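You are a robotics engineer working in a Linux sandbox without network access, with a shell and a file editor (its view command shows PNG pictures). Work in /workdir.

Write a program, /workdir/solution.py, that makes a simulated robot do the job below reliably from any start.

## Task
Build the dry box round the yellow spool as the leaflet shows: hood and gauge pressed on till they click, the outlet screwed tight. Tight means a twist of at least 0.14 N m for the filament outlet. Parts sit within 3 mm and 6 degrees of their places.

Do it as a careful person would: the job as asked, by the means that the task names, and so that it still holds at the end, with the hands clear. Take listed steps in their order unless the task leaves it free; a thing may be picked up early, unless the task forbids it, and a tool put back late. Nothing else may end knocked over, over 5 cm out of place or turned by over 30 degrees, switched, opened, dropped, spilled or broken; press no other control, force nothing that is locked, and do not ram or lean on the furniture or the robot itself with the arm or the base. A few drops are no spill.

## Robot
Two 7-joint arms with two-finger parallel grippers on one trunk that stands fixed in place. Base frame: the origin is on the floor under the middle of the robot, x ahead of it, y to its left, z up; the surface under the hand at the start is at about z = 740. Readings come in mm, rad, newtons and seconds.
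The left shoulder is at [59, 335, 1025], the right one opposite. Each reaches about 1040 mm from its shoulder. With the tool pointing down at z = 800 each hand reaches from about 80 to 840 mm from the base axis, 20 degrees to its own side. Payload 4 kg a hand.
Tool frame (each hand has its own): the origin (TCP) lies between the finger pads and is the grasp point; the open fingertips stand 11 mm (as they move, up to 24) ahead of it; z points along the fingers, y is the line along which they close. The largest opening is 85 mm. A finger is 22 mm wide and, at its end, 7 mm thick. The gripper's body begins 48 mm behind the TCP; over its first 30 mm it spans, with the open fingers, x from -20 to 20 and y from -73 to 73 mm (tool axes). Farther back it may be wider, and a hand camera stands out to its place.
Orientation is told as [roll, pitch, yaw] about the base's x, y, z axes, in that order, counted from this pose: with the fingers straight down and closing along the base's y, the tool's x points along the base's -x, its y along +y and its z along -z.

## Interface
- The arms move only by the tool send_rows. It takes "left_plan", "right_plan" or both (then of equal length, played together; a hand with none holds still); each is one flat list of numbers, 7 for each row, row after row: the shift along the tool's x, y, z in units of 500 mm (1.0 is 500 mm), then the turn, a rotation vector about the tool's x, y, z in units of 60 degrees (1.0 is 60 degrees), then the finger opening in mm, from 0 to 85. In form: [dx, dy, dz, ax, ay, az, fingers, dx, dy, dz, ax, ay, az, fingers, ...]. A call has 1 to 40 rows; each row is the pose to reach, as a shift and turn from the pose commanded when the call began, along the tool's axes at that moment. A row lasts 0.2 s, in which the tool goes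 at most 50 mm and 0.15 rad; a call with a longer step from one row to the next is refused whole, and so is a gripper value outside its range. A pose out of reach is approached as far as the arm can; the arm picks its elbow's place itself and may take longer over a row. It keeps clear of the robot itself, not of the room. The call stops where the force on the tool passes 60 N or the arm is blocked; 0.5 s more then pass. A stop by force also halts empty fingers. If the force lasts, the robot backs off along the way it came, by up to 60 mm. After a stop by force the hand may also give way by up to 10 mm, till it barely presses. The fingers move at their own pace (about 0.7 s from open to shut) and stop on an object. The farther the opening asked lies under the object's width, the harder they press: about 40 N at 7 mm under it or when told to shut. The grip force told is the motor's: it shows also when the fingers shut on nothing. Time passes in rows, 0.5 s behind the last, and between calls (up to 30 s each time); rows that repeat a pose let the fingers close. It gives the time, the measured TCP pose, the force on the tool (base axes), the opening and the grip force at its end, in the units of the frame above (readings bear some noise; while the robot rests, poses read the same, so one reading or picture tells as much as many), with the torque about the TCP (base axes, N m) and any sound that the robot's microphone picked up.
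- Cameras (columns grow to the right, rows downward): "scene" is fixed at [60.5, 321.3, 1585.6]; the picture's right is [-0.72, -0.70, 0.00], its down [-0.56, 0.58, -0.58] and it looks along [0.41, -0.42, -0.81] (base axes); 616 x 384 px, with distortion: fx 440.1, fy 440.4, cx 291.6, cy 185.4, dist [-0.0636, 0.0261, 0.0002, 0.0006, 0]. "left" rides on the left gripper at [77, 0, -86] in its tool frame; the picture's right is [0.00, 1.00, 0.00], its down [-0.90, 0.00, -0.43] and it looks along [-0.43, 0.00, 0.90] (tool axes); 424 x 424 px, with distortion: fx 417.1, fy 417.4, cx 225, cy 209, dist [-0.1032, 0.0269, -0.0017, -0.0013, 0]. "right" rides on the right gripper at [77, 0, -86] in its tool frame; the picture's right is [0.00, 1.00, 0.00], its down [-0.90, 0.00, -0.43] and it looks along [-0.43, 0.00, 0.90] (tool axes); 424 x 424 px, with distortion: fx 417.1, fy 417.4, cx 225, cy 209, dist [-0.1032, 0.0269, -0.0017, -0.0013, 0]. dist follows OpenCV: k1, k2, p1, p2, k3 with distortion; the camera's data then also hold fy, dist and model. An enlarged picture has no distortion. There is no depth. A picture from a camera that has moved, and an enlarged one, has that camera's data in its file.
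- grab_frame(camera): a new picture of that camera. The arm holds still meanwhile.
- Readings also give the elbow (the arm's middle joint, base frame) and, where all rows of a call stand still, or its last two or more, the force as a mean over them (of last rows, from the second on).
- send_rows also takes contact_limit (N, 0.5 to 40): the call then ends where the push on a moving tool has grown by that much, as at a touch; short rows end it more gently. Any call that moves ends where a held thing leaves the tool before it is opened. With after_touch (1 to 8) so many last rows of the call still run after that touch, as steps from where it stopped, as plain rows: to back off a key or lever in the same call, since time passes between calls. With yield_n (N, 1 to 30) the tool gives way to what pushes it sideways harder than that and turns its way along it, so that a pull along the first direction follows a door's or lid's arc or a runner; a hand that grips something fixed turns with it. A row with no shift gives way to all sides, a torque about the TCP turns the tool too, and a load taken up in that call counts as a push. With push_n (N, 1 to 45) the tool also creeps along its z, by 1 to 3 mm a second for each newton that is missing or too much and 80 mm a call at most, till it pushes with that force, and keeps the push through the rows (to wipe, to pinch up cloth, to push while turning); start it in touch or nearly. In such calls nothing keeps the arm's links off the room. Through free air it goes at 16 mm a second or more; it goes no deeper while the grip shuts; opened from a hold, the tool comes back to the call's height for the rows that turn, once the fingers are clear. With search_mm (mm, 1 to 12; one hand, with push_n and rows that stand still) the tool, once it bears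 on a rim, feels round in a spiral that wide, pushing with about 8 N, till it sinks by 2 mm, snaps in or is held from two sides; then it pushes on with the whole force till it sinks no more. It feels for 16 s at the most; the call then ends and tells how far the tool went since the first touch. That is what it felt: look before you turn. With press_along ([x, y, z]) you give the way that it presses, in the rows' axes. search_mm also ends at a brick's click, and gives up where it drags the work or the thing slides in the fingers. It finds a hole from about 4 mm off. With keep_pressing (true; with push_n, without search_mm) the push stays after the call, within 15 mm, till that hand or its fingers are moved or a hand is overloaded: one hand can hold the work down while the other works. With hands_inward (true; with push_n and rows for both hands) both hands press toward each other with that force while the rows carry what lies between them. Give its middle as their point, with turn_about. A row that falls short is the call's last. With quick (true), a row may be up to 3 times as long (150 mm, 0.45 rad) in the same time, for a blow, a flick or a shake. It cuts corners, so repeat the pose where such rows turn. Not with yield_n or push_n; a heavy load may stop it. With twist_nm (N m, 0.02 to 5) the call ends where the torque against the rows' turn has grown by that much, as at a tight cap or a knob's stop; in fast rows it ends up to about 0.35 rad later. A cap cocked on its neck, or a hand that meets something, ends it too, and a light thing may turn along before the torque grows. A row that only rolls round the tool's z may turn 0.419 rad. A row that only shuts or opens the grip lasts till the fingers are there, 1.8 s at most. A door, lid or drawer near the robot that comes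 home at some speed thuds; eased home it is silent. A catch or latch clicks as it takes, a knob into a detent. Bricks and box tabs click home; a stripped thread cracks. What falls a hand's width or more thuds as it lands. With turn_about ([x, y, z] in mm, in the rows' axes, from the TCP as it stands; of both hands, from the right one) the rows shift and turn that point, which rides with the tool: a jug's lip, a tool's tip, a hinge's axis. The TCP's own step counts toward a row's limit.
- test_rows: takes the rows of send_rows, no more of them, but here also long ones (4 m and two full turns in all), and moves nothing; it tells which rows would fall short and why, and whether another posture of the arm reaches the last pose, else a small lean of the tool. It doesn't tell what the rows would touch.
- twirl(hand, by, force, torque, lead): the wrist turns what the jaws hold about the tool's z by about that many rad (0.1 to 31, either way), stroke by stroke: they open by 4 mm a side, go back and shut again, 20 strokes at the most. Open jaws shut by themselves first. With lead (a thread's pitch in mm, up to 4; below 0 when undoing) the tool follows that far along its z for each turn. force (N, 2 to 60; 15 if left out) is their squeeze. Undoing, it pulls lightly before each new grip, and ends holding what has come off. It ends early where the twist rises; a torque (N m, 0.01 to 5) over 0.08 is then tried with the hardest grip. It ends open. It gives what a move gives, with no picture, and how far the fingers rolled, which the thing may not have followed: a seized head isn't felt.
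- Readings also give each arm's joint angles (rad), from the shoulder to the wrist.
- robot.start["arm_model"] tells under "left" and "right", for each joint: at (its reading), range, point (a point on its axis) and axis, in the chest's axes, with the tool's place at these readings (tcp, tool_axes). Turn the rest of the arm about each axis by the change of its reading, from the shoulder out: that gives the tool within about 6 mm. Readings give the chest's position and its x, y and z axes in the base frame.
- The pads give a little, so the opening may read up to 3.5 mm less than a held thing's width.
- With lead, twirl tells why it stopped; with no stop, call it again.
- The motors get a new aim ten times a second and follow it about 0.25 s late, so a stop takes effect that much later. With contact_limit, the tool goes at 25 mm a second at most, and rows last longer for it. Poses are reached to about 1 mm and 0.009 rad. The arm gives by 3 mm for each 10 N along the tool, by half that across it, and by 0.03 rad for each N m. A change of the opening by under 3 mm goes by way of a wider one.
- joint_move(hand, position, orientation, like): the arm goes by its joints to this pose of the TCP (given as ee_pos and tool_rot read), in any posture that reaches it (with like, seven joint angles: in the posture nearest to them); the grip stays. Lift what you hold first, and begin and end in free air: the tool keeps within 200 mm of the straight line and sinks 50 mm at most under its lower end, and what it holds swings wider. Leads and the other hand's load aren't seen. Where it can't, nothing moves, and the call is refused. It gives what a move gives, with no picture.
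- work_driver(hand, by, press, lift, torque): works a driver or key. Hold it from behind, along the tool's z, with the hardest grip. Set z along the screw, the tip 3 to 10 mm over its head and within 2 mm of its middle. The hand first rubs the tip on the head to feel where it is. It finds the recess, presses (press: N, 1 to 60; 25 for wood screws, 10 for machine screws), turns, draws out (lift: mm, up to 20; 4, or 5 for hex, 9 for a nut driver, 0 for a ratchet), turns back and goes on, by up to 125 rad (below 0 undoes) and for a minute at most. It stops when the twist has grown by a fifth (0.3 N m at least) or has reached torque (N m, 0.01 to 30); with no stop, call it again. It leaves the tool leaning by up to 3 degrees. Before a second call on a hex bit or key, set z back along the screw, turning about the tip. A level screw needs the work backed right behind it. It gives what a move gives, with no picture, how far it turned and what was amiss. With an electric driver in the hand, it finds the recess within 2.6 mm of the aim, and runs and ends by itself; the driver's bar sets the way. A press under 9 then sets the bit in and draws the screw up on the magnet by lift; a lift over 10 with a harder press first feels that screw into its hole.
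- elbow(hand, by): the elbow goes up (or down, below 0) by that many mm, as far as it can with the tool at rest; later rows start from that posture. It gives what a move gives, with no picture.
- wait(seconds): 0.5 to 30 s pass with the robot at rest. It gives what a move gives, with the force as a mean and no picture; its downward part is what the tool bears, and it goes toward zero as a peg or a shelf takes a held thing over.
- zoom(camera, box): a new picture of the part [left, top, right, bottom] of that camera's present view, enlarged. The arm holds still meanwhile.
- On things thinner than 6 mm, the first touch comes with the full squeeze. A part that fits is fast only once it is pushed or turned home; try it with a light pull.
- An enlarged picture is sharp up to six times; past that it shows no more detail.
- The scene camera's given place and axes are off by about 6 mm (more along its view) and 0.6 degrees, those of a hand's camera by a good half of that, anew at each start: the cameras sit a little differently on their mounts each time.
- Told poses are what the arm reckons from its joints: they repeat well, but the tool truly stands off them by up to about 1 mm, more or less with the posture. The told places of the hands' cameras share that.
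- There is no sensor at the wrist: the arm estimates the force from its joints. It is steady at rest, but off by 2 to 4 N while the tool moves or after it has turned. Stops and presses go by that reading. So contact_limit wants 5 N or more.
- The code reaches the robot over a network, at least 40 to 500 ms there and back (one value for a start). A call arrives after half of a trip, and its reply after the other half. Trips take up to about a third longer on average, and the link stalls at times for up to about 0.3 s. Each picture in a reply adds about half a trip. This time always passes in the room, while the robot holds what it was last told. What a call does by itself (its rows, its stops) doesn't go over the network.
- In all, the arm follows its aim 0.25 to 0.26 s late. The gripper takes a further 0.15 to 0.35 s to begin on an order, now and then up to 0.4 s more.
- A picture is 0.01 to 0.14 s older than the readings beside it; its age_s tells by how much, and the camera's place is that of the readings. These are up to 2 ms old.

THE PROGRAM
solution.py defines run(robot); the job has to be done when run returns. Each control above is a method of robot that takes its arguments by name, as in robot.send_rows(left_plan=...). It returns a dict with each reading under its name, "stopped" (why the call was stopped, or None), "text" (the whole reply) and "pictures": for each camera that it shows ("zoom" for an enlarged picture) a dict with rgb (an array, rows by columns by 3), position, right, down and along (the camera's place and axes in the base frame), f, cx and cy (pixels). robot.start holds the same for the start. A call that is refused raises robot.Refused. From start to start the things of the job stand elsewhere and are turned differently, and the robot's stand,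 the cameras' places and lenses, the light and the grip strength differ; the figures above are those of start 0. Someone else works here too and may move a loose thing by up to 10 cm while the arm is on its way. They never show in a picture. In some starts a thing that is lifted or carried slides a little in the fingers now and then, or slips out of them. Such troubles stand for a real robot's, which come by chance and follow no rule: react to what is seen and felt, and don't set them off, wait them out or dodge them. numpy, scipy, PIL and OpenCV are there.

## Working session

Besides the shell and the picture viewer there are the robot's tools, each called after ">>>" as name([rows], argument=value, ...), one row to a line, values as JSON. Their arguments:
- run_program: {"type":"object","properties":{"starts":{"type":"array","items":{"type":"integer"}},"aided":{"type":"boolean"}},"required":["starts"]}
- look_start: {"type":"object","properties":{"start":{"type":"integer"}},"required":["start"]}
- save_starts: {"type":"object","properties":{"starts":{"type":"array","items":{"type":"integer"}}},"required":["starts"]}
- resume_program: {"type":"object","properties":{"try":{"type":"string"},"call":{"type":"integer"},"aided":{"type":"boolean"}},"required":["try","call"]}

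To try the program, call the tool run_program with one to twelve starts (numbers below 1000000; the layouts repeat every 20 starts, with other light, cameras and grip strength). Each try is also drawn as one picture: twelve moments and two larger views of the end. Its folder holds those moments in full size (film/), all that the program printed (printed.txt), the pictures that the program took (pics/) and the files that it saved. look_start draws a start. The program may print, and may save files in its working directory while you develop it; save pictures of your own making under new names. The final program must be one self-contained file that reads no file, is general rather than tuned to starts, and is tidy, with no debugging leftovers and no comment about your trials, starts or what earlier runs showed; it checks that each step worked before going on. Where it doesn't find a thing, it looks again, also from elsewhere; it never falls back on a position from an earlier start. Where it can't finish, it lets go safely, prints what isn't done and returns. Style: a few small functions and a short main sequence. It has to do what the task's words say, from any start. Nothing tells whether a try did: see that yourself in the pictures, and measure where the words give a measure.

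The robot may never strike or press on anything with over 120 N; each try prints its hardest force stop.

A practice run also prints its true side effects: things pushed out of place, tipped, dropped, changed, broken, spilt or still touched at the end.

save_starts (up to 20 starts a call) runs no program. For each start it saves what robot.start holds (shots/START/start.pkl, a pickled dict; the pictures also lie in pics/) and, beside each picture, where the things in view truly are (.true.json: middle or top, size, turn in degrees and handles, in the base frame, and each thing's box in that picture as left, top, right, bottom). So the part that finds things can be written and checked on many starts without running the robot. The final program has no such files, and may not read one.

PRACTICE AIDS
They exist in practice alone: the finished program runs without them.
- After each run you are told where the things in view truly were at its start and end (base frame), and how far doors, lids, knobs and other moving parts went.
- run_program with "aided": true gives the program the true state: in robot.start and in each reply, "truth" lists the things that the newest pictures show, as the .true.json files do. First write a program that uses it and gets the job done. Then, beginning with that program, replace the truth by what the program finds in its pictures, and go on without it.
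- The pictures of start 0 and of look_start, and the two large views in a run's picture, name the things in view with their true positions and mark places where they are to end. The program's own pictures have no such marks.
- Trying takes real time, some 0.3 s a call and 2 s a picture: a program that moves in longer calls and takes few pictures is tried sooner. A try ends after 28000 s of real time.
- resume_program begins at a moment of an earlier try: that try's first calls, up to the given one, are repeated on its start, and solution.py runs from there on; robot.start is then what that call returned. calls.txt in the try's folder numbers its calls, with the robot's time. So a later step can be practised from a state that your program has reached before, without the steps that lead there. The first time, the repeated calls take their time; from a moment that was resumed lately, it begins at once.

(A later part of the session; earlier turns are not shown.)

```bash
cd /workdir; cat src/c_see.py
```

```text
# ---------------------------------------------------------------- pictures

CAMERA = pose(-77, 0, 87, PI / 2, 0, PI - 0.4451)  # in the hand's frame: x right, y down, z along the view
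GOOD, FAIR = 0.72, 0.52  # likenesses that end a search, and that are the least to go by
SLIDES = [*product([0], (4, 0, -4, -8, -12, -16, -20), [0]), *product((-12, -6, 6, 12), (0, -12), [0]),
          *product((-5, 0, 5), [0], (-0.2, 0.2))]  # how a held part may have moved: ahead, up, and about the closing line


def hull(pixels):
    return cv2.convexHull(pixels.astype(np.float32), returnPoints=False)[:, 0]


def sample(image, pixels, outside=0.0):
    return map_coordinates(image, [pixels[..., 1], pixels[..., 0]], order=1, cval=outside)


class View:
    """A picture from a hand's camera, and where things fall in it."""

    def __init__(self, picture, hand, mount, wood):
        self.rgb = cv2.GaussianBlur((picture['rgb'] / wood).astype(np.float32), (0, 0), 0.7)
        self.logs = np.log(self.rgb + 0.03)
        self.tones = self.logs @ np.float32([[-1, 1, 0], [0, -1, 1], [1, 0, 0]])
        self.f, self.centre = picture['f'], np.array([picture['cx'], picture['cy']])
        self.hand, self.camera = hand, hand @ mount
        self.to_camera, self.eye = inv(self.camera), self.camera[:3, 3]
        self.hidden, self.maps = np.zeros(self.rgb.shape[:2], np.float32), {}

    def project(self, points):
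        q = apply(self.to_camera, points)
        return self.f * q[..., :2] / np.maximum(q[..., 2:], 5) + self.centre

    def scale(self, point):
        """Pixels to a mm at this place."""
        return self.f / norm(point - self.eye)

    def hide(self, T, marks):
        for mark in marks:
            u = np.clip(self.project(apply(T, mark.points)), -4000, 4000)
            cv2.fillConvexPoly(self.hidden, np.round(u[hull(u)]).astype(np.int32), float(mark.colour is not HOLE))

    def map(self, colour):
        """How well each pixel fits the colour, and its shade, which falls off at that colour's edges."""
        if colour not in self.maps:
            low, high = np.float32([colour.blueness, colour.redness, colour.lightness]).T
            fit = np.clip(np.minimum(self.tones - low, high - self.tones) / 0.14 + 0.5, 0, 1).prod(axis=-1)
            self.maps[colour] = fit, self.logs @ np.float32(colour.edge)
        return self.maps[colour]

    def outline(self, points, spacing):
        """Places along the outline of a convex solid, their pixels, and the outward normals in the picture."""
        u = self.project(points)
        a = hull(u)
        b = np.roll(a, -1)
        side = u[b] - u[a]
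        length = norm(side, axis=1) + 1e-9
        end = np.cumsum(length)
        s = np.arange(0, end[-1], max(min(spacing, end[-1] / 12), end[-1] / 500))
        k = np.searchsorted(end, s)
        t = ((end[k] - s) / length[k])[:, None]
        places = points[a[k]] * t + points[b[k]] * (1 - t)
        return places, self.project(places), side[k, ::-1] * [1, -1] / length[k, None]

    def outlines(self, T, marks, reach):
        """The marks' outlines, without what a nearer mark hides or what has the same colour right behind it."""
        marks = sorted(marks, key=lambda m: (m.layer, -norm(apply(T, m.points.mean(0)) - self.eye)))
        lines = [self.outline(apply(T, m.points), 1.5 * reach) for m in marks]
        for i, (mark, (places, u, normals)) in enumerate(zip(marks, lines)):
            if mark.colour:
                free, sides = np.ones(len(u), bool), np.array([u - reach * normals, u + 1.5 * normals])
                for k, (other, (_, v, out)) in enumerate(zip(marks, lines)):
                    inner, outer = (sides @ out.T - (v * out).sum(1)).max(-1) < 0.5
                    if k < i:
                        free[outer] = other.colour not in (None, mark.colour)
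                    elif k > i:
                        free[inner | outer] = False
                yield mark.colour, places[free], u[free], normals[free]

    def likeness(self, T, marks, shifts, tolerance):
        """For each shift of the marks, the share of their outlines that has its colour within and an edge across."""
        reach = max(1.7, tolerance * self.scale(apply(T, marks[0].points.mean(0))))
        hits, count = 0.0, 1.0
        for colour, places, _, normals in self.outlines(T, marks, reach):
            (fit, shade), u = self.map(colour), self.project(places + shifts[:, None])
            inner, outer, seen = u - reach * normals, u + reach * normals, 1 - sample(self.hidden, u, 1)
            contrast = np.clip((sample(shade, inner, -9) - sample(shade, outer, 9)) / 0.25, 0, 1)
            hits, count = hits + (sample(fit, inner) * contrast * seen).sum(1), count + (0.4 + 0.6 * seen).sum(1)
        return hits / count

    def match(self, poses, marks, shifts, tolerance):
        """The likeliest of these poses, each with each of the shifts."""
        scores = np.array([self.likeness(T, marks, shifts, tolerance) for T in poses])
        i, k = np.unravel_index(scores.argmax(), scores.shape)
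        return pose(*shifts[k]) @ poses[i], scores[i, k]

    def edges(self, T, marks, reach):
        """Look across the marks' outlines for their edges: places, normals, offsets in pixels, contrasts."""
        found, steps = [], np.arange(-reach - 1.5, reach + 1.6, 0.5)
        for colour, places, u, normals in self.outlines(T, marks, 2):
            across, i = u[:, None] + normals[:, None] * steps[:, None], np.arange(len(u))
            values = np.dstack([sample(self.rgb[..., c], across, np.nan) for c in range(3)])
            change = np.nan_to_num(values[:, :-4] - values[:, 4:]) * (sample(self.hidden, across[:, 2:-2], 1) < 0.01)[..., None]
            fall = 0.6 * norm(change, axis=-1) if colour.either else change @ colour.edge
            k = np.clip(np.argmax(fall * np.exp(-(steps[2:-2] / reach) ** 2), axis=1), 1, len(steps) - 6)
            a, b, c = fall[i, k - 1], fall[i, k], fall[i, k + 1]
            offsets = steps[k + 2] + 0.25 * np.clip((a - c) / np.minimum(a - 2 * b + c, -1e-6), -3, 3)
            contrasts, seen = np.maximum(b, 0) * (b > 0.97 * np.maximum(a, c)), sample(self.hidden, u, 1) < 0.01
            found.append([v[seen] for v in (places, normals, offsets, contrasts)])
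        return [np.concatenate(v) for v in zip(*found)]

    def face_fits(self, T, face):
        """Whether the side of a thing that is turned to the camera shows this face, if it is the top, and else none."""
        sight = apply(inv(T), self.eye)
        if not face or abs(sight[2] - 9) < 0.55 * norm(sight):
            return True
        u = self.project(apply(T, grid(*[np.arange(-11, 11.1, 0.5)] * 2, 18.5 * (sight[2] > 0))))
        redness, lightness = sample(self.tones[..., 1], u), sample(self.tones[..., 2], u)
        dots = np.mean(redness > np.median(redness) + 0.08) > 0.06
        digits = np.mean(lightness < np.median(lightness) - 0.2) > 0.03
        return ('dots' if dots else 'digits' if digits else '') == (face if sight[2] > 0 else '')


def refine(views, T, marks, frame, slack, reaches):
    """Move the marks from this pose onto their edges; the slack tells how freely along and about each axis of the frame.

    Returns the share of the outlines that then lies on edges, in the direction where it is least, and the new pose.
    """
    state, local, prior = np.zeros(6), inv(frame) @ T, 1 / np.square(slack)
    for reach in np.repeat(reaches, 2):
        found = []
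        for view in views:
            radius = max(2.0, reach * view.scale(apply(T, marks[0].points.mean(0))))
            places, normals, offsets, contrasts = view.edges(T, marks, radius)
            q = apply(view.to_camera, places)
            pull = np.c_[normals, -(normals * q[:, :2]).sum(1) / q[:, 2]] * view.f / q[:, 2:] @ (view.to_camera @ frame)[:3, :3]
            rows = np.c_[pull, np.cross(apply(inv(frame), places) - state[:3], pull)]
            found.append((rows / radius * 4, offsets / radius * 4, contrasts ** 2 / (contrasts ** 2 + 0.001), normals))
        J, e, sure, normals = map(np.concatenate, zip(*found))
        step = np.zeros(6)
        for _ in range(6):
            W = J.T * (0.2 * sure / (1 + (e - J @ step) ** 2) ** 2)
            step = np.linalg.solve(W @ J + np.diag(prior), W @ e - prior * state)
        state += step
        T = frame @ pose(*state[:3]) @ turned(local, state[3:], np.zeros(3))
    facing = (normals @ [[1, 0.71, 0, -0.71], [0, 0.71, 1, 0.71]]) ** 2
    return min(sure * (abs(e - J @ step) < 2.5) @ facing / (facing.sum(0) + 6)), T


def settle(view, T, look):
    """Fit a thing at rest: on the level where it is thought to be, or else free in height and tilt. Returns likeness and pose."""
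    frame, best = pose(*apply(T, np.array(look.patch)), yaw_of(T)), None
    tips = [1e-4 if axis == look.axle else 0.3 for axis in 'xy']
    for slack in ([8, 8, 1e-3, 1e-4, 1e-4, 0.2], [8, 8, 15, *tips, 0.2])[:1 + look.loose]:
        T = refine([view], T, look.marks, frame, slack, (5, 2.5, 1.2, 0.6))[1]
        score = view.likeness(T, look.marks, np.zeros((1, 3)), 0.8)[0]
        if best is None or look.lowest(T) > TABLE - 4 and score > best[0] + 0.15 * (tilt_of(best[1]) < 0.1):
            best = score, T
    if look.trim and view.scale(T[:3, 3]) > 1.2:
        share, T = lock(view, T, look.trim)
        return share + 0.25, T
    return best


def lock(view, T, marks):
    """Fit a thing that stands level within a few mm of this pose. Returns share and pose."""
    shifts = grid(*[np.arange(-7, 7.1)] * 2, 0).reshape(-1, 3)
    T = view.match([T @ pose(yaw=a) for a in (0, -0.02, 0.02)], marks, shifts, 0.8)[0]
    return refine([view], T, marks, T, [4, 4, 1e-3, 1e-4, 1e-4, 0.05], (1.2, 0.6))


def patches(view, look, height):
    """The places at this height that have the thing's colours in them and not round them, the clearest first."""
    step = max(look.radius / 8, 1.5)
    places = grid(np.arange(180, 880, step), np.arange(-620, 420, step), height)
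    u = view.project(places)
    fit = np.max([sample(view.map(c)[0] * (1 - view.hidden), u) for c in look.colours], axis=0)
    if look.hollow:  # a thin ring on a ground of its own colour
        shade = sample(view.map(look.colours[0])[1], u)
        fit *= np.clip(cv2.morphologyEx(shade, cv2.MORPH_TOPHAT, np.ones((5, 5))) / 0.15, 0, 1)
    radii = norm(grid(*[np.arange(-12, 13) * step] * 2, 0), axis=-1) / look.radius
    inner, outer = (radii >= look.hollow) & (radii < 1), (radii > 1.15) & (radii < 1.5)
    response = cv2.filter2D(fit, -1, inner / inner.sum() - outer / outer.sum())
    peaks = (response == cv2.dilate(response, np.ones((13, 13)))) & (response > 0.08)
    return places[peaks][np.argsort(-response[peaks])]


def search(view, look, level, tilt, allowed):
    """Look for a thing that lies on this level with this tilt. Yields likenesses and poses."""
    tolerance, patch, large = 2 + look.radius / 40, np.array(look.patch), look.radius > 40
    lies = [pose(yaw=a, roll=tilt) for a in (yaws(20, 2 * PI) if 0 < tilt < PI else look.headings)]
    lies = [raised(L, level - (look.lowest(L) if tilt else 0)) for L in lies]
    middles, span = [apply(L, patch) for L in lies], 1.3 * tolerance * (np.arange(-7, 8) if large else np.arange(-3, 4))
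    for place in [p for p in patches(view, look, middles[0][2]) if allowed(p)][:5]:
        for _ in range(1 + large):
            poses = [pose(*place - m) @ L for L, m in zip(lies, middles)]
            T, score = view.match(poses, look.marks, grid(span, span, 0).reshape(-1, 3), tolerance)
            place = apply(T, patch)
        if score > 0.3:
            yield settle(view, T, look)


def fit_in_hand(view, T, look):
    """Fit a held part: where it was in the fingers, or else slid, or else turned between them. Returns share and pose."""
    middle, across, fine = apply(T, look.middle), view.hand[:3, 1], max(0.5, look.radius / 40)
    frame = pose(*middle - view.hand[:3, 3]) @ view.hand
    share, seen = refine([view], T, look.marks, frame, [1.5, 0.5, 0.2, 0.008, 0.002, 0.004], (2, 1, fine))
    options = [(share + 0.1 * (norm(apply(seen, look.middle) - middle) < 2), seen)]
    for x, z, pitch in SLIDES if options[0][0] < 0.85 else ():
        start = pose(*view.hand[:3, 0] * x + [0, 0, z]) @ turned(T, pitch * across, middle)
        slack = [6 if x or pitch else 1.2, 0.5, 5, 0.008, abs(pitch) + 0.002, 0.004]
        share, seen = refine([view], start, look.marks, frame, slack, (4, 2, 1, fine))
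        options.append((share - 0.06 * bool(x) - (0.1 if angle(T, seen) > 0.08 else 1) * bool(pitch), seen))
    share, seen = max(options, key=first)
    shift, turn = apply(seen, look.middle) - middle, Rotation.from_matrix(seen[:3, :3] @ T[:3, :3].T).as_rotvec()
    return share, pose(*shift - across * (shift @ across)) @ turned(T, across * (turn @ across), middle)  # as the pads allow


def find_mount(views):
    """The camera's true pose on the hand, from where the open fingers show in its pictures."""
    shifts = grid(*[np.arange(-10, 10.1, 1.25)] * 2, np.arange(-22, 27, 2)).reshape(-1, 3) @ -CAMERA[:3, :3].T
    T = pose(*shifts[np.argmax(sum(v.likeness(np.eye(4), FINGERS, shifts, 1.2) for v in views))])
    return inv(refine(views, T, FINGERS, T @ CAMERA, [4] * 3 + [0.006] * 3, (2, 1, 0.5, 0.4, 0.4))[1]) @ CAMERA


def find_leaflet(views):
    """The line on the table with paper behind it and none before it or beside it. Returns likeness and pose."""
    places = grid(np.arange(400, 900, 5), np.arange(-550, 550, 5), TABLE)
    seen = [sample(1 - v.hidden, v.project(places)) for v in views]
    paper = sum(s * sample(v.map(WHITE)[0], v.project(places)) for s, v in zip(seen, views)) / (sum(seen) + 0.01)
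    options = []
    for yaw in np.arange(-0.5, 0.51, 0.04) - PI / 2:
        x, y, _ = np.moveaxis(apply(pose(yaw=-yaw), grid(*[np.arange(-250, 251, 5)] * 2, 0)), -1, 0)
        inner = (abs(x) < 210) & (y > 0) & (y < 30)
        outer = (abs(x) < 240) & (abs(y) < 30) & ~inner
        response = cv2.filter2D(paper, -1, inner / inner.sum() - outer / outer.sum(), borderType=cv2.BORDER_CONSTANT)
        options.append((response.max(), pose(*places.reshape(-1, 3)[response.argmax()], yaw)))
    return max(options, key=first)
```

```bash
cd /workdir; cat src/d_arm.py src/e_scene.py
```

```text
# ---------------------------------------------------------------- the arms

class Arm:
    """One arm: its readings, its reach, its basic moves and its camera."""
    UPPER, FORE, WRIST, REACH = 420.8, 314.3, 310.0, 718.0

    def __init__(self, robot, name):
        self.robot, self.name = robot, name
        self.side = s = 1 if name == 'left' else -1
        self.shoulder = np.array([60.0, 330.0 * s, 1025.0])
        self.parking = pose(380, 520 * s, 1100, 1.6 * s)
        self.vantages = [pose(x, y * s, 1170, yaw * s, 0.1) for x, y, yaw in (
            (350, 250, 0.15), (350, 40, -0.1), (450, 330, 1.3), (560, 120, 2.6), (450, 330, -1.2))]
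        self.mount, self.wood = CAMERA, np.full(3, 150.0)
        self.load, self.grip = None, np.eye(4)  # what is held, and its pose in the hand
        self.heard, self.balked = [], []  # sounds, and poses that it was kept from reaching
        self.read(robot.start)
        self.aim, self.opening = self.T, 85.0

    def read(self, reply):
        roll, pitch, yaw = reply[f'{self.name}_tool_rot']
        self.T = pose(*reply[f'{self.name}_ee_pos'], yaw, pitch, roll)
        self.lift_force = reply.get(f'{self.name}_mean force', reply[f'{self.name}_contact_force'])[2]
        self.width = reply[f'{self.name}_gripper_width']
        self.joints = reply[f'{self.name}_joint angles']
        self.heard += [s for line in reply['text'].splitlines() if line.startswith('heard:')
                       for s in line[6:].strip().split(', ')]
        return reply

    # ---- reach

    def azimuth(self, T):
        return np.arctan2(*(T[:3, 3] - self.shoulder)[1::-1])

    def twist(self, T):
        """The hand's yaw against the arm's plane; the last joint stops near 0 and 2 pi."""
        return (yaw_of(T) - self.azimuth(T)) % (2 * PI)

    def stretch(self, T):
        return norm(T[:3, 3] + self.WRIST * T[:3, 2] - self.shoulder)

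    def reaches(self, T):
        v, d = T[:3, 3] + self.WRIST * T[:3, 2] - self.shoulder, self.stretch(T)
        if d > self.REACH:
            return False
        bend = np.arccos(np.clip((self.FORE ** 2 + d * d - self.UPPER ** 2) / (2 * self.FORE * d), -1, 1))
        rise = np.arcsin(v[2] / d) - bend
        forearm = np.r_[v[:2] / norm(v[:2]) * np.cos(rise), np.sin(rise)]
        return -forearm @ T[:3, 2] > np.cos(1.97)

    def leaned(self, T):
        """The pose, leaned about the foot of the load as far as it takes to be in reach."""
        a, pivot = self.azimuth(T), (T @ self.grip)[:3, 3]
        for lean in np.arange(0, 0.7, 0.005):
            L = turned(T, lean * np.array([np.sin(a), -np.cos(a), 0]), pivot)
            if self.reaches(L):
                break
        return L

    def contorted(self):
        """Whether the elbow has wandered far from the plain elbow-up posture."""
        return max(abs(self.joints[2]), abs(self.joints[0] + self.side * self.azimuth(self.T))) > 1.3

    # ---- moves

    def sweep(self, goal, bow):
        """Poses from here to the goal, bowed aside, turning the way round that the wrist allows."""
        now = PI - self.side * self.joints[6]
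        now += wrap(self.twist(self.aim) - now)
        turn, a, b = self.twist(goal) - now, self.aim[:3, 3], goal[:3, 3]
        if abs(wrap(turn)) < 0.15:
            turn = wrap(turn)
        poses = []
        for t in np.linspace(0, 1, int(max((norm((b - a)[:2]) + norm(bow)) / 20, abs(turn) / 0.12, angle(self.aim, goal) / 0.12)) + 2):
            p = a + (b - a) * t + 4 * t * (1 - t) * bow
            T = pose(*p, self.azimuth(pose(*p)) + now + turn * t)
            poses.append(turned(T, lean_of(self.aim) * (1 - t) + lean_of(goal) * t, p))
        return np.array(poses)

    def follow(self, poses, opening=None, pressing=False, **options):
        """Play the poses as rows. Tells whether a touch that was asked for has ended them."""
        self.opening = self.opening if opening is None else opening
        for i in range(0, len(poses), 40):
            rows = []
            for T in poses[i:i + 40]:
                D = inv(self.aim) @ T
                turn = Rotation.from_matrix(D[:3, :3]).as_rotvec()
                rows += [*(D[:3, 3] * TO_TOOL / 500), *(turn * TO_TOOL / (PI / 3)), self.opening]
            reply = self.read(self.robot.send_rows(**{f'{self.name}_plan': [float(v) for v in rows]}, **options))
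            if reply['stopped']:
                self.aim = self.T
                if 'asked' in reply['stopped']:
                    return True
                if 'force' in reply['stopped']:
                    self.balked.append(poses[-1])
                raise Trouble(reply['stopped'].split(';')[0])
            self.aim = T
        if not pressing:  # in free air the measured pose keeps the reckoned aim from drifting
            self.aim = between(self.aim, self.T, 0.5)
        return False

    def go(self, *goals, step=None, **options):
        """Straight through the goals, leaning where the arm is too short, and come to rest."""
        step = step or (self.load.kind.pace if self.load else 42)
        poses = [self.leaned(T) for T in in_steps([self.aim, *goals], step)]
        return self.follow(in_steps([self.aim, *poses, poses[-1]], 48, 0.145), **options)

    def fingers(self, opening, **options):
        self.follow([self.aim] * 2, opening, **options)

    def stroke(self, start, by, torque):
        """Turn what stands between the fingers, beginning at this pose. Tells whether the twist has risen to the torque."""
        self.go(start, step=8, opening=38)
        reply = self.read(self.robot.twirl(hand=self.name, by=by, force=8.0, torque=torque, lead=1.5))
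        self.aim = self.T
        return 'twist' in reply['text']

    def swing_to(self, T):
        """Go by the joints into the plain elbow-up posture."""
        like = [-self.side * self.azimuth(T), 0.3, 0, 1.4, 0, 1.4, self.side * (PI - self.twist(T))]
        angles = Rotation.from_matrix(T[:3, :3]).as_euler('xyz').tolist()
        self.read(self.robot.joint_move(hand=self.name, position=T[:3, 3].tolist(), orientation=angles, like=np.array(like).tolist()))
        self.aim = self.T

    # ---- the camera

    def picture(self, box=(0, 0, 424, 424)):
        return self.robot.zoom(camera=self.name, box=[int(b) for b in box])['pictures']['zoom']

    def view_of(self, picture, past_load=True):
        """The picture, seen from where the hand stands now, without what the fingers and their load hide."""
        hand = self.T.copy()
        hand[:3, :3] = np.transpose([picture[k] for k in ('right', 'down', 'along')]) @ CAMERA[:3, :3].T
        view = View(picture, hand, self.mount, self.wood)
        if self.load and past_load:
            view.hide(hand @ self.grip, LOOKS[self.load.name].marks)
        view.hide(hand, [Mark(None, b) for b in hand_blocks(self.width)[:6]])
        return view

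    def look(self, points=None, margin=18, past_load=True):
        """The whole view, or an enlarged one of these points."""
        if points is None:
            return self.view_of(self.picture(), past_load)
        lens, q = self.robot.start['pictures'][self.name], apply(inv(self.T @ self.mount), points)
        u = np.clip(0.97 * lens['f'] * q[:, :2] / np.maximum(q[:, 2:], 20) + [lens['cx'], lens['cy']], 0, 424)
        half = np.clip(np.ptp(u, axis=0).max() / 2 + margin * lens['f'] / norm(q.mean(0)), 36, 212)
        middle = np.clip((u.min(0) + u.max(0)) / 2, half, 424 - half)
        return self.view_of(self.picture([*middle - half, *middle + half]), past_load)

    def finger_pictures(self):
        return [self.picture((left, 264, left + 160, 424)) for left in (0, 264)]

    def take_wood(self, picture):
        """Take the table's colour in this picture as the measure of all others."""
        view = self.view_of(picture)
        u = view.project(block(300, 600, TABLE, TABLE, 450, n=30))
        rgb = np.transpose([sample(view.rgb[..., c], u) for c in range(3)])[sample(view.hidden, u, 1) == 0] * self.wood
        self.wood = np.median(rgb[rgb[:, 0] > min(1.3, np.median(rgb[:, 0] / (rgb[:, 2] + 1))) * rgb[:, 2]], axis=0)


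# ---------------------------------------------------------------- what stands where

class Scene:
    def __init__(self):
        self.base, self.parts = kit()
        self.leaflet, self.chock, self.stand = Thing('leaflet'), Thing('chock'), Thing('stand')

    def named(self, name):
        return next(p for p in self.parts if p.name == name)

    def known(self):
        return [t for t in (self.base, *self.parts, self.leaflet, self.chock, self.stand) if t.T is not None]

    def built(self):
        return [self.base] + [p for p in self.parts if p.seat is not None]

    def floor(self, arm, hands, opening, margin, ignore=()):
        """For each pose, the TCP's height at which the hand or its load would touch something below."""
        shape = np.concatenate(hand_blocks(opening, 4))
        if arm.load and arm.load not in ignore:
            length, width, height = arm.load.kind.size
            shape = np.r_[shape, apply(arm.grip, block(length, width, 0, height, n=4))]
        points = np.array([apply(H, shape) for H in hands])
        tops = [t.top(points, margin) for t in self.known() if t is not arm.load and t not in ignore]
        below = np.max([np.full(points.shape[:2], TABLE + 1), *tops], axis=0)
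        return (below - points[..., 2]).max(axis=1) + np.array(hands)[:, 2, 3]

    def look_of(self, thing):
        """How the thing looks with what has been fitted onto it."""
        look = LOOKS[thing.name]
        covers = [Mark(None, apply(p.seat, m.points)) for p in self.parts if p.host is thing and p.seat is not None
                  for m in LOOKS[p.name].marks]
        return replace(look, marks=look.marks + covers, trim=look.trim and look.trim + covers, loose=look.loose and thing.seat is None)

    def may_be(self, thing, place, eye):
        """Whether what shows at this place is neither a drawing on the leaflet, nor within the base's plate, nor another part."""
        sight = np.linspace(eye, place, 30)
        if self.leaflet.T is not None and (self.leaflet.top(sight, 8) > sight[:, 2]).any():
            return False
        if thing.host and self.base.T is not None and self.base.top(place, -6) > 0 and place[2] < TABLE + 16:
            return False
        others = [p for p in self.parts if p is not thing and p.T is not None and p.kind.size[2] < 40]
        return thing.kind.size[2] >= 40 or all(norm(apply(p.T, LOOKS[p.name].middle) - place) > 20 for p in others)

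    def sightings(self, view, thing):
        """The ways in which the thing may lie in this picture, on the table or on its host, the upright ones first."""
        look, host = self.look_of(thing), thing.host
        for tilt in (0,) if thing.T is None else (0, *look.tilts):
            if thing.seat is None:
                yield from search(view, look, TABLE + thing.kind.rest, tilt, lambda p: self.may_be(thing, p, view.eye))
            if host and host.T is not None and thing.T is not None:
                yield from search(view, look, (host.T @ thing.seats[0])[2, 3], tilt,
                                  lambda p: host.top(p, 10) > 0 and self.may_be(thing, p, view.eye))

    def examine(self, arm, thing, T):
        """Look closely for the thing at about this pose. Returns likeness and pose."""
        look, best = self.look_of(thing), (0, None)
        view = arm.look(apply(T, look.points))
        for score, T in chain([settle(view, T, look)], self.sightings(view, thing)):
            if score > best[0] and self.may_be(thing, apply(T, look.middle), view.eye) and view.face_fits(T, look.face):
                best = score, T
                if score > GOOD and tilt_of(T) < 0.1:
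                    break
        return best

    def find(self, arm, view, thing):
        """Search a whole view for the thing, and examine the likeliest places. Returns likeness and pose."""
        best, tried = (0, None), []
        for score, T in sorted(self.sightings(view, thing), key=first, reverse=True):
            u = view.project(apply(T, LOOKS[thing.name].middle))
            if score > 0.45 and best[0] < GOOD and len(tried) < 3 and all(norm(u - v) > 20 for v in tried):
                tried.append(u)
                best = max(best, self.examine(arm, thing, T), key=first)
        return best

    def spot(self, arm, thing):
        """Look for the thing where it was, and else in the whole view. Tells whether it is found."""
        best = self.examine(arm, thing, thing.T)
        if best[0] < GOOD:
            best = max(best, self.find(arm, arm.look(), thing), key=first)
        if best[0] > FAIR:
            thing.T = best[1]
        return best[0] > FAIR

    def track(self, arm, host):
        """Measure a host anew by what shows of it beside the fingers and the parts. Tells whether it is still there."""
        look = self.look_of(host)
        share, T = lock(arm.look(apply(host.T, look.points)), host.T, look.trim or look.marks)
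        found = share > (0.17 if gap(T, host.T) < 2.5 else 0.33)
        if found:
            host.T = T
        return found

    def check_grip(self, arm):
        """Make sure that the part is still held, and measure how it sits in the fingers."""
        look = LOOKS[arm.load.name]
        view = arm.look(apply(arm.T @ arm.grip, look.points), 14, past_load=False)
        share, T = fit_in_hand(view, view.hand @ arm.grip, look)
        if share > 0.3:
            arm.grip = inv(view.hand) @ T
        else:
            arm.fingers(0)
        if arm.width < 8:
            raise Trouble('it has slipped out')

    def sits_well(self, arm, part, seat):
        """Whether the part is seen in its seat."""
        self.track(arm, part.host)
        look, T = LOOKS[part.name], part.host.T @ seat
        score, seen = settle(arm.look(apply(T, look.points), 12), T, look)
        return score > 0.4 and norm(apply(seen, look.points) - apply(T, look.points), axis=1).max() < 4.4
```

```bash
cd /workdir; cat src/f_job.py
```

```text
# ---------------------------------------------------------------- choosing holds, seats and ways

@dataclass
class Hold:
    """A way to take a part."""
    cost: float
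    arm: Arm
    hand: np.ndarray    # the hand's pose
    grip: np.ndarray    # the part's pose in the hand
    width: float        # between the pads
    final: bool         # whether the part can be fitted from this hold, or only set aside


class Planner:
    def __init__(self, scene, arms):
        self.scene, self.arms = scene, arms

    def cost(self, arm, hand, opening, ignore):
        """How awkward it is for this arm to come down to this pose."""
        stretch, twist, tilt, crowded = arm.stretch(hand), arm.twist(hand), tilt_of(hand), 0
        if not arm.reaches(hand):
            return 2000
        for margin, penalty in ((30, 15), (18, 40), (10, 100), (2, 1000)):
            if self.scene.floor(arm, [hand], opening, margin, ignore)[0] < hand[2, 3]:
                break
            crowded += penalty
        cramped = max(0, 280 - stretch, 230 - (hand @ pose(z=arm.WRIST))[0, 3])
        return (crowded + 0.6 * max(0, stretch - 630) + 3 * cramped + 100 * tilt + 2 * abs(twist - arm.twist(arm.T))
                + 200 * max(0, 0.5 + tilt / 2 - min(twist, 2 * PI - twist))
                + 150 * sum(gap(hand, T) < 70 and angle(hand, T) < 0.5 for T in arm.balked))

    def best_seat(self, arm, part, grip):
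        """The cost and the pose, in the host's frame, of the handiest free seat."""
        built, options = self.scene.built(), []
        for seat in part.seats:
            if all(gap(seat, p.seat) > 1 for p in built if p.name == part.name):
                hand = part.host.T @ seat @ inv(grip)
                strokes = (0, -PI / 4, -PI / 2) if part.name == 'outlet' else (0,)
                cost = max(self.cost(arm, hand @ pose(yaw=a), part.kind.release, [part, *built]) for a in strokes)
                options.append((cost + self.later_cost(part, part.host.T @ seat), seat))
        return min(options, key=first)

    def later_cost(self, part, T):
        """How far the arms would have to stretch for what goes onto this part, with it at T."""
        return sum(min(max(0, a.stretch(raised(T @ p.seats[0], 40)) - 640, a.stretch(raised(p.T, 40)) - 680) for a in self.arms)
                   for p in self.scene.parts if p.host is part and p.T is not None)

    def free_spots(self, arm, part):
        """A few spots on the table that are clear of the rest and near the part, the best first."""
        spots = grid(np.arange(350, 600, 30), np.arange(-240, 250, 30), TABLE).reshape(-1, 3)
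        cost = sum(penalty * (t.top(spots, margin + 0.25 * (t.kind.size[2] + part.kind.size[0] - 44)) > 0)
                   for t in self.scene.known() if t is not part for margin, penalty in ((35, 2000), (55, 300), (80, 60)))
        cost = cost + 5 * np.maximum(0, norm((spots - arm.shoulder)[:, :2], axis=1) - 600) + norm(spots - part.T[:3, 3], axis=1)
        for _ in range(3):
            spot = spots[np.argmin(cost)]
            yield spot
            cost += 200 * (norm(spots - spot, axis=1) < 90)

    def free_place(self, arm, part, grip, width):
        """The cost and the pose of a place where the part would stand clear of the rest, and upright if it can."""
        if part.name == 'spool':
            chock = raised(self.scene.chock.T, part.kind.rest)
            return min(((self.cost(arm, chock @ turn @ inv(grip), width + 12, [part, self.scene.chock]), chock @ turn)
                        for turn in part.kind.turns), key=first)
        tip, options = 1.05 if LOOKS[part.name].face else PI / 2, []  # from there a flat part falls upright by itself
        for spot in self.free_spots(arm, part):
            for L in turns(12, pitches=(0, -tip, tip) if tilt_of(part.T) > 1 else (0,)):
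                T = pose(*spot) @ raised(L, -LOOKS[part.name].lowest(L) * (tilt_of(L) > 1))
                options.append((self.cost(arm, T @ inv(grip), width + 12, [part]) + 300 * (tilt_of(T) > 1), T))
            if min(options, key=first)[0] < 600:
                break
        return min(options, key=first)

    def holds(self, part, arms, final):
        """The plain holds of a part, or the slanted and crosswise ones that get it out of a tight or fallen place."""
        kind, tilt = part.kind, tilt_of(part.T)
        ways = [(pose(*kind.grasp, side), kind.width) for side in ((0, PI) if part.name == 'hood' else (0,))]
        if not final and kind.size[2] < 40:
            sides = [(0, kind.width), (PI / 2, kind.size[0])][:1 + (part.name == 'roller')]
            ways = [(pose(0, 0, 13 if tilt < 2.3 else kind.size[2] - 13, yaw, s * (tilt - lean)) @ pose(z=tip_length(width) - 3.5), width)
                    for (yaw, width), lean, s in product(sides, (0, 0.3, 0.6, 0.8, 0.96, 1.12), (-1, 1))]
        for arm, (local, width) in product(arms, ways):
            grip, hands = inv(local), [H for H in (part.T @ turn @ local for turn in kind.turns) if tilt_of(H) < 1.15]
            costs = [self.cost(arm, H, width + 17, [part]) for H in hands]
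            if min(costs, default=1000) < 1000:
                placing = (self.best_seat(arm, part, grip)[0] + 25 * abs(yaw_of(local)) if final else
                           self.free_place(arm, part, grip, width)[0] * 0.8 + 90)
                yield Hold(placing + min(costs), arm, hands[np.argmin(costs)], grip, width, final)

    def hold(self, part, arms):
        """The handiest hold, if there is any."""
        holds = list(self.holds(part, arms, True))
        if all(h.cost > 200 for h in holds):
            holds += self.holds(part, arms, False)
        return min((h for h in holds if h.cost < 1000), key=lambda h: h.cost, default=None)

    def route(self, arm, goal):
        """The way to the goal. A load goes low and round other things; an empty hand goes over them."""
        aside, options = np.cross((goal - arm.aim)[:3, 3], [0, 0, 1]), []
        low, high = sorted((arm.aim[2, 3], goal[2, 3]))
        for bow in (0, -0.1, 0.1, -0.2, 0.2, -0.35, 0.35) if arm.load else (0,):
            way = arm.sweep(goal, bow * aside)
            z = self.scene.floor(arm, way, arm.opening, 22 if arm.load else 70) + 14
            z = np.max([z, np.r_[z[1:], z[-1]], np.r_[z[0], z[:-1]]], axis=0)
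            z = np.minimum(np.maximum.accumulate(z), np.maximum.accumulate(z[::-1])[::-1])
            way[:, 2, 3] = np.maximum(z, low if arm.load else high)
            astray = bow and any(arm.stretch(T) < 290 or T[0, 3] < 230 or T[1, 3] > 300 or not arm.reaches(T) for T in way[3:-3])
            options.append((np.mean(way[:, 2, 3] - low + 50) * (1 + 2.7 * bow ** 2) + 1000 * astray, way))
        return min(options, key=first)[1]

    def host_views(self, arm, part, hover):
        """From where the camera sees the host past the part in the hand, the handiest first."""
        offsets = {'spool': [(0, -75, 30), (0, 75, 30)], 'hood': [(-45, 0, 0), (-55, -40, 0), (-55, 40, 0)]}
        views = [hover @ pose(*offset) for offset in offsets.get(part.name, [(0, 0, 35), (-20, 50, 60), (-20, -50, 60)])]
        lifts = [max(0, z + 10 - H[2, 3]) for H, z in zip(views, self.scene.floor(arm, views, arm.width, 15))]
        options = [(self.cost(arm, raised(H, dz), arm.width, self.scene.built()) + dz, raised(H, dz)) for H, dz in zip(views, lifts)]
        return [H for _, H in sorted(options, key=lambda option: option[0] // (20 if part.name == 'spool' else 500))]


# ---------------------------------------------------------------- the job

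class Job:
    def __init__(self, robot):
        self.robot, self.scene = robot, Scene()
        self.arms = [Arm(robot, 'right'), Arm(robot, 'left')]
        self.planner = Planner(self.scene, self.arms)
        self.fitter = None  # the arm that fitted the last part

    # ---- moving about and looking round

    def travel(self, arm, goal):
        for other in self.arms:
            if other is not arm and goal is not arm.parking:
                self.park(other)
        near = norm((goal - arm.aim)[:2, 3]) < 35 and angle(goal, arm.aim) < 0.28
        arm.go(*([] if near else self.planner.route(arm, goal)), goal)
        if gap(arm.T, arm.leaned(goal)) > 12:
            arm.balked.append(goal)
            raise Trouble(f'the {arm.name} hand fell short')

    def park(self, arm):
        if gap(arm.T, arm.parking) > 20:
            self.travel(arm, arm.parking)
        if arm.contorted():
            arm.swing_to(arm.parking)

    def get_ready(self):
        """Find out how each camera sits and what the table looks like to it, then where everything stands."""
        scene, views = self.scene, []
        for arm in self.arms:
            arm.go(raised(arm.aim, max(0, 1100 - arm.T[2, 3])))
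            arm.swing_to(arm.parking)
        for arm in self.arms:
            fingers = arm.finger_pictures()
            for vantage in arm.vantages[:2]:
                self.travel(arm, vantage)
                whole = arm.picture()
                if vantage is arm.vantages[0]:
                    arm.take_wood(whole)
                views.append(arm.view_of(whole))
                fingers += arm.finger_pictures()
            arm.mount = find_mount([View(p, np.eye(4), CAMERA, arm.wood) for p in fingers])
        scene.leaflet.T = find_leaflet(views)[1]
        self.survey([scene.base, *scene.parts], [scene.stand])
        spool = scene.named('spool')
        scene.chock.T = raised(spool.T, TABLE - spool.T[2, 3])

    def survey(self, needed, optional=()):
        """Look for these things from one vantage after another, till each has been seen well."""
        scores = dict.fromkeys([*needed, *optional], FAIR)
        arms = sorted(self.arms, key=lambda a: -gap(a.T, a.parking))
        for k, arm in [(k, a) for group in ((1, 0), (2, 3, 4)) for a in arms for k in group]:
            wanted = [t for t in (scores if k < 2 else needed) if scores[t] < (GOOD if k < 2 else FAIR + 0.05)]
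            if not wanted:
                return
            self.travel(arm, arm.vantages[k])
            view = arm.look()
            for thing in wanted:
                score, T = self.scene.find(arm, view, thing)
                if score > scores[thing]:
                    scores[thing], thing.T = score, T
        for thing in needed:
            if scores[thing] == FAIR:
                raise Failure(f'the {thing.name} is nowhere to be seen')

    # ---- taking a part and putting it down

    def approach(self, part):
        """Close in on the part, looking from high up and from near, until it is right under a hand."""
        arms, looks = self.arms, 0
        for _ in range(12):
            hold = self.planner.hold(part, arms)
            if not hold:
                self.survey([part])
                raise Trouble('no hand can take it')
            if looks == 2:
                return hold
            arm, before, (x, y, z) = hold.arm, part.T, hold.hand[:3, 3]
            if arm.contorted() and not looks:
                self.park(arm)
            high = pose(x, y, max(z + 130, 1000), yaw_of(hold.hand)) @ pose(x=-30)
            self.travel(arm, hold.hand @ pose(z=65) if looks else high)
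            found = self.scene.spot(arm, part)
            if not found and not looks:
                self.survey([part])
            arms, looks = ([arm], looks + 1) if found and gap(part.T, before) < 15 else (self.arms, 0)
        raise Trouble('it could not be closed in on')

    def pick(self, part):
        hold = self.approach(part)
        arm, hand = hold.arm, hold.hand
        if angle(hand, arm.aim) > 0.14:
            self.travel(arm, hand @ pose(z=65))
        arm.go(hand @ pose(z=50), hand @ pose(z=24), step=8, opening=hold.width + 17)
        if arm.go(hand, step=6, contact_limit=10) and gap(arm.T, hand) > 2.5:
            arm.balked.append(hand)
            raise Trouble('the fingers met something on the way to it')
        arm.fingers(0)
        if abs(arm.width - hold.width) > 3.5:
            raise Trouble('the fingers missed it')
        arm.load, arm.grip = part, hold.grip
        arm.go(raised(arm.aim, 16), step=8)
        self.scene.check_grip(arm)
        if (hold.grip - arm.grip)[2, 3] > 4:
            self.put_down(arm, part.T)
            raise Trouble('it slid in the fingers')
        return hold

    def lower(self, arm, part, target, entry):
        """Creep down until the part clicks or bears. Tells whether it is home, by its click or else by its height."""
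        kind, hand = part.kind, target @ inv(arm.grip)
        arm.go(raised(hand, entry + 3), step=12)
        arm.go(raised(hand, entry))
        rest, before = arm.lift_force, len(arm.heard)
        while 'snap' not in arm.heard[before:]:
            arm.follow([raised(arm.aim, -kind.creep * k) for k in (0.5, 1, 1, 1)], pressing=True)
            proud, lag = arm.T[2, 3] - hand[2, 3], arm.T[2, 3] - arm.aim[2, 3]
            push = max(5.0, kind.click * (proud < 2.5))
            if arm.lift_force - rest > push or lag > 1.3 * push or proud < -6 - kind.play:
                break
        return 'snap' in arm.heard[before:] if kind.click else -2 - kind.play < proud < kind.play

    def let_go(self, arm, opening):
        arm.follow([raised(arm.aim, (arm.T - arm.aim)[2, 3] * k) for k in (0.4, 0.8)], pressing=True)
        arm.fingers(opening, pressing=True)
        arm.load.T, arm.load, arm.grip = arm.T @ arm.grip, None, np.eye(4)

    def withdraw(self, arm):
        arm.go(arm.aim @ pose(z=45), step=15)
        arm.go(raised(arm.aim, 35), opening=85)

    def put_down(self, arm, place):
        part = arm.load
        self.lower(arm, part, place, 3)
        self.let_go(arm, arm.width + 12)
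        part.T = place if tilt_of(place) > 1.2 else pose(*place[:2, 3], place[2, 3] if tilt_of(place) < 1 else TABLE, yaw_of(place))
        self.withdraw(arm)

    def set_aside(self, arm):
        """Stand the part in the hand on a free spot, to be taken afresh."""
        place = self.planner.free_place(arm, arm.load, arm.grip, arm.width)[1]
        self.travel(arm, raised(place, 22) @ inv(arm.grip))
        self.scene.check_grip(arm)
        self.put_down(arm, place)

    def back_off(self):
        """After a mishap: put down what is still held, open the fingers and draw back."""
        for arm in self.arms:
            if arm.opening < 85:
                arm.aim = arm.T
                arm.fingers(arm.opening)
                if arm.load and arm.width > 8:
                    return self.set_aside(arm)
                if arm.load:
                    arm.load.T = pose(*arm.T[:2, 3], TABLE + arm.load.kind.rest, yaw_of(arm.T @ arm.grip))
                    arm.load, arm.grip = None, np.eye(4)
                arm.fingers(min(84, arm.width + 14))
                self.withdraw(arm)

    # ---- fitting a part

    def line_up(self, arm, part):
        """Carry the part to its host and measure both. Returns the seat in the host's frame."""
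        host, misses = part.host, 0
        for _ in range(6):
            seat, before = self.planner.best_seat(arm, part, arm.grip)[1], host.T
            views = self.planner.host_views(arm, part, raised(host.T @ seat, part.kind.over) @ inv(arm.grip))
            self.travel(arm, views[misses % len(views)])
            self.scene.check_grip(arm)
            if tilt_of(arm.grip) > 0.2:
                raise Trouble('it has turned in the fingers')
            if self.scene.track(arm, host):
                if gap(host.T, before) < 6:
                    return seat
            elif not self.scene.spot(arm, host) or gap(host.T, before) < 6:
                misses += 1
                if misses == 3:
                    break
        self.set_aside(arm)
        self.survey([host])
        raise Trouble(f'the {host.name} was not where it had been')

    def insert(self, arm, part):
        """Set the part into its seat. Returns that seat."""
        kind = part.kind
        for nudge in (0, 0, 1, -1):
            seat = self.line_up(arm, part)
            arm.grip = pose(x=nudge) @ arm.grip
            target = part.host.T @ seat
            hover = raised(target, kind.over) @ inv(arm.grip)
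            arm.go(raised(hover, max(0, (arm.aim - hover)[2, 3])), hover)
            touched = kind.over > 60 and arm.go(raised(hover, 45 - kind.over), step=10, contact_limit=8)
            if not touched:
                if not nudge:
                    self.scene.check_grip(arm)
                if self.lower(arm, part, target, kind.entry):
                    return seat
            arm.go(hover, step=12)
        raise Trouble('it does not go into its place')

    def press_hood(self):
        """Push the hood home again by its handle, after its catch has let go."""
        hood = self.scene.named('hood')
        ways = product(self.arms, [pose(4, 0, 199.5 + tip_length(0)) @ turn for turn in turns(4)])
        arm, local = min(ways, key=lambda way: self.planner.cost(way[0], hood.T @ way[1], 0, self.scene.built()))
        self.travel(arm, raised(hood.T @ local, 60))
        self.scene.track(arm, hood)
        arm.fingers(0)
        if not self.lower(arm, hood, hood.T @ local, 10) and gap(arm.T, hood.T @ local) > 2:
            raise Trouble('the hood does not go home again')
        self.withdraw(arm)

    def screw_tight(self, arm, outlet):
        """Run the outlet in by quarter turns, which keep the fingers off the hood's handle, then tighten it little by little."""
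        start = pose(z=34.5, yaw=-0.05)
        if gap(arm.aim, outlet.T @ start) > 20:
            self.travel(arm, raised(outlet.T @ start, 60))
            if not self.scene.track(arm, outlet.host):
                self.survey([outlet.host])
                raise Trouble('the box has been moved')
            arm.go(raised(outlet.T @ start, 25), opening=38)
        for _ in range(22):
            if arm.stroke(outlet.T @ start, 1.45, 0.06) and any(arm.stroke(outlet.T @ start, 0.1, TIGHT) for _ in range(8)):
                return self.withdraw(arm)
        outlet.seat = None
        raise Trouble('it does not get tight')

    def fit(self, part):
        """Take the part and set it into its seat."""
        for _ in range(4):
            hold = self.pick(part)
            if hold.final:
                break
            self.set_aside(hold.arm)
        else:
            raise Trouble('it still stands awkwardly')
        arm = hold.arm
        seat = self.insert(arm, part)
        if part.name == 'outlet':  # its thread is started while it is still held
            arm.follow([raised(arm.aim @ pose(yaw=-a), -a / 4) for a in np.linspace(0, PI / 2, 13)], pressing=True)
        self.let_go(arm, part.kind.release)
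        if part.name != 'outlet':
            self.withdraw(arm)
            if not part.kind.click and not self.scene.sits_well(arm, part, seat):
                self.travel(arm, arm.aim @ pose(25, 30, 30))
                if not self.scene.sits_well(arm, part, seat):
                    raise Trouble('it is not seen in its place')
        part.seat, self.fitter = seat, arm

    def build(self, part):
        for _ in range(7):
            try:
                self.back_off()
                if part.seat is None:
                    self.fit(part)
                return part.name == 'outlet' and self.screw_tight(self.fitter, part)
            except (Trouble, self.robot.Refused) as trouble:
                print(f'Trouble with the {part.name}: {trouble}')
        raise Failure(f'the {part.name} could not be fitted')

    def clear_hands(self):
        for _ in range(3):
            try:
                self.back_off()
                for arm in self.arms:
                    self.park(arm)
                return
            except (Trouble, self.robot.Refused) as trouble:
                print(f'Trouble in clearing the hands: {trouble}')


def run(robot):
    job = Job(robot)
    try:
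        job.get_ready()
        for part in job.scene.parts:
            job.build(part)
        if any('pop' in arm.heard for arm in job.arms):
            job.press_hood()
        print('The dry box is built.')
    except (Failure, Trouble, robot.Refused) as trouble:
        print(f'Not done: {trouble}. Still to fit:', ', '.join(p.name for p in job.scene.parts if p.seat is None))
    job.clear_hands()
```

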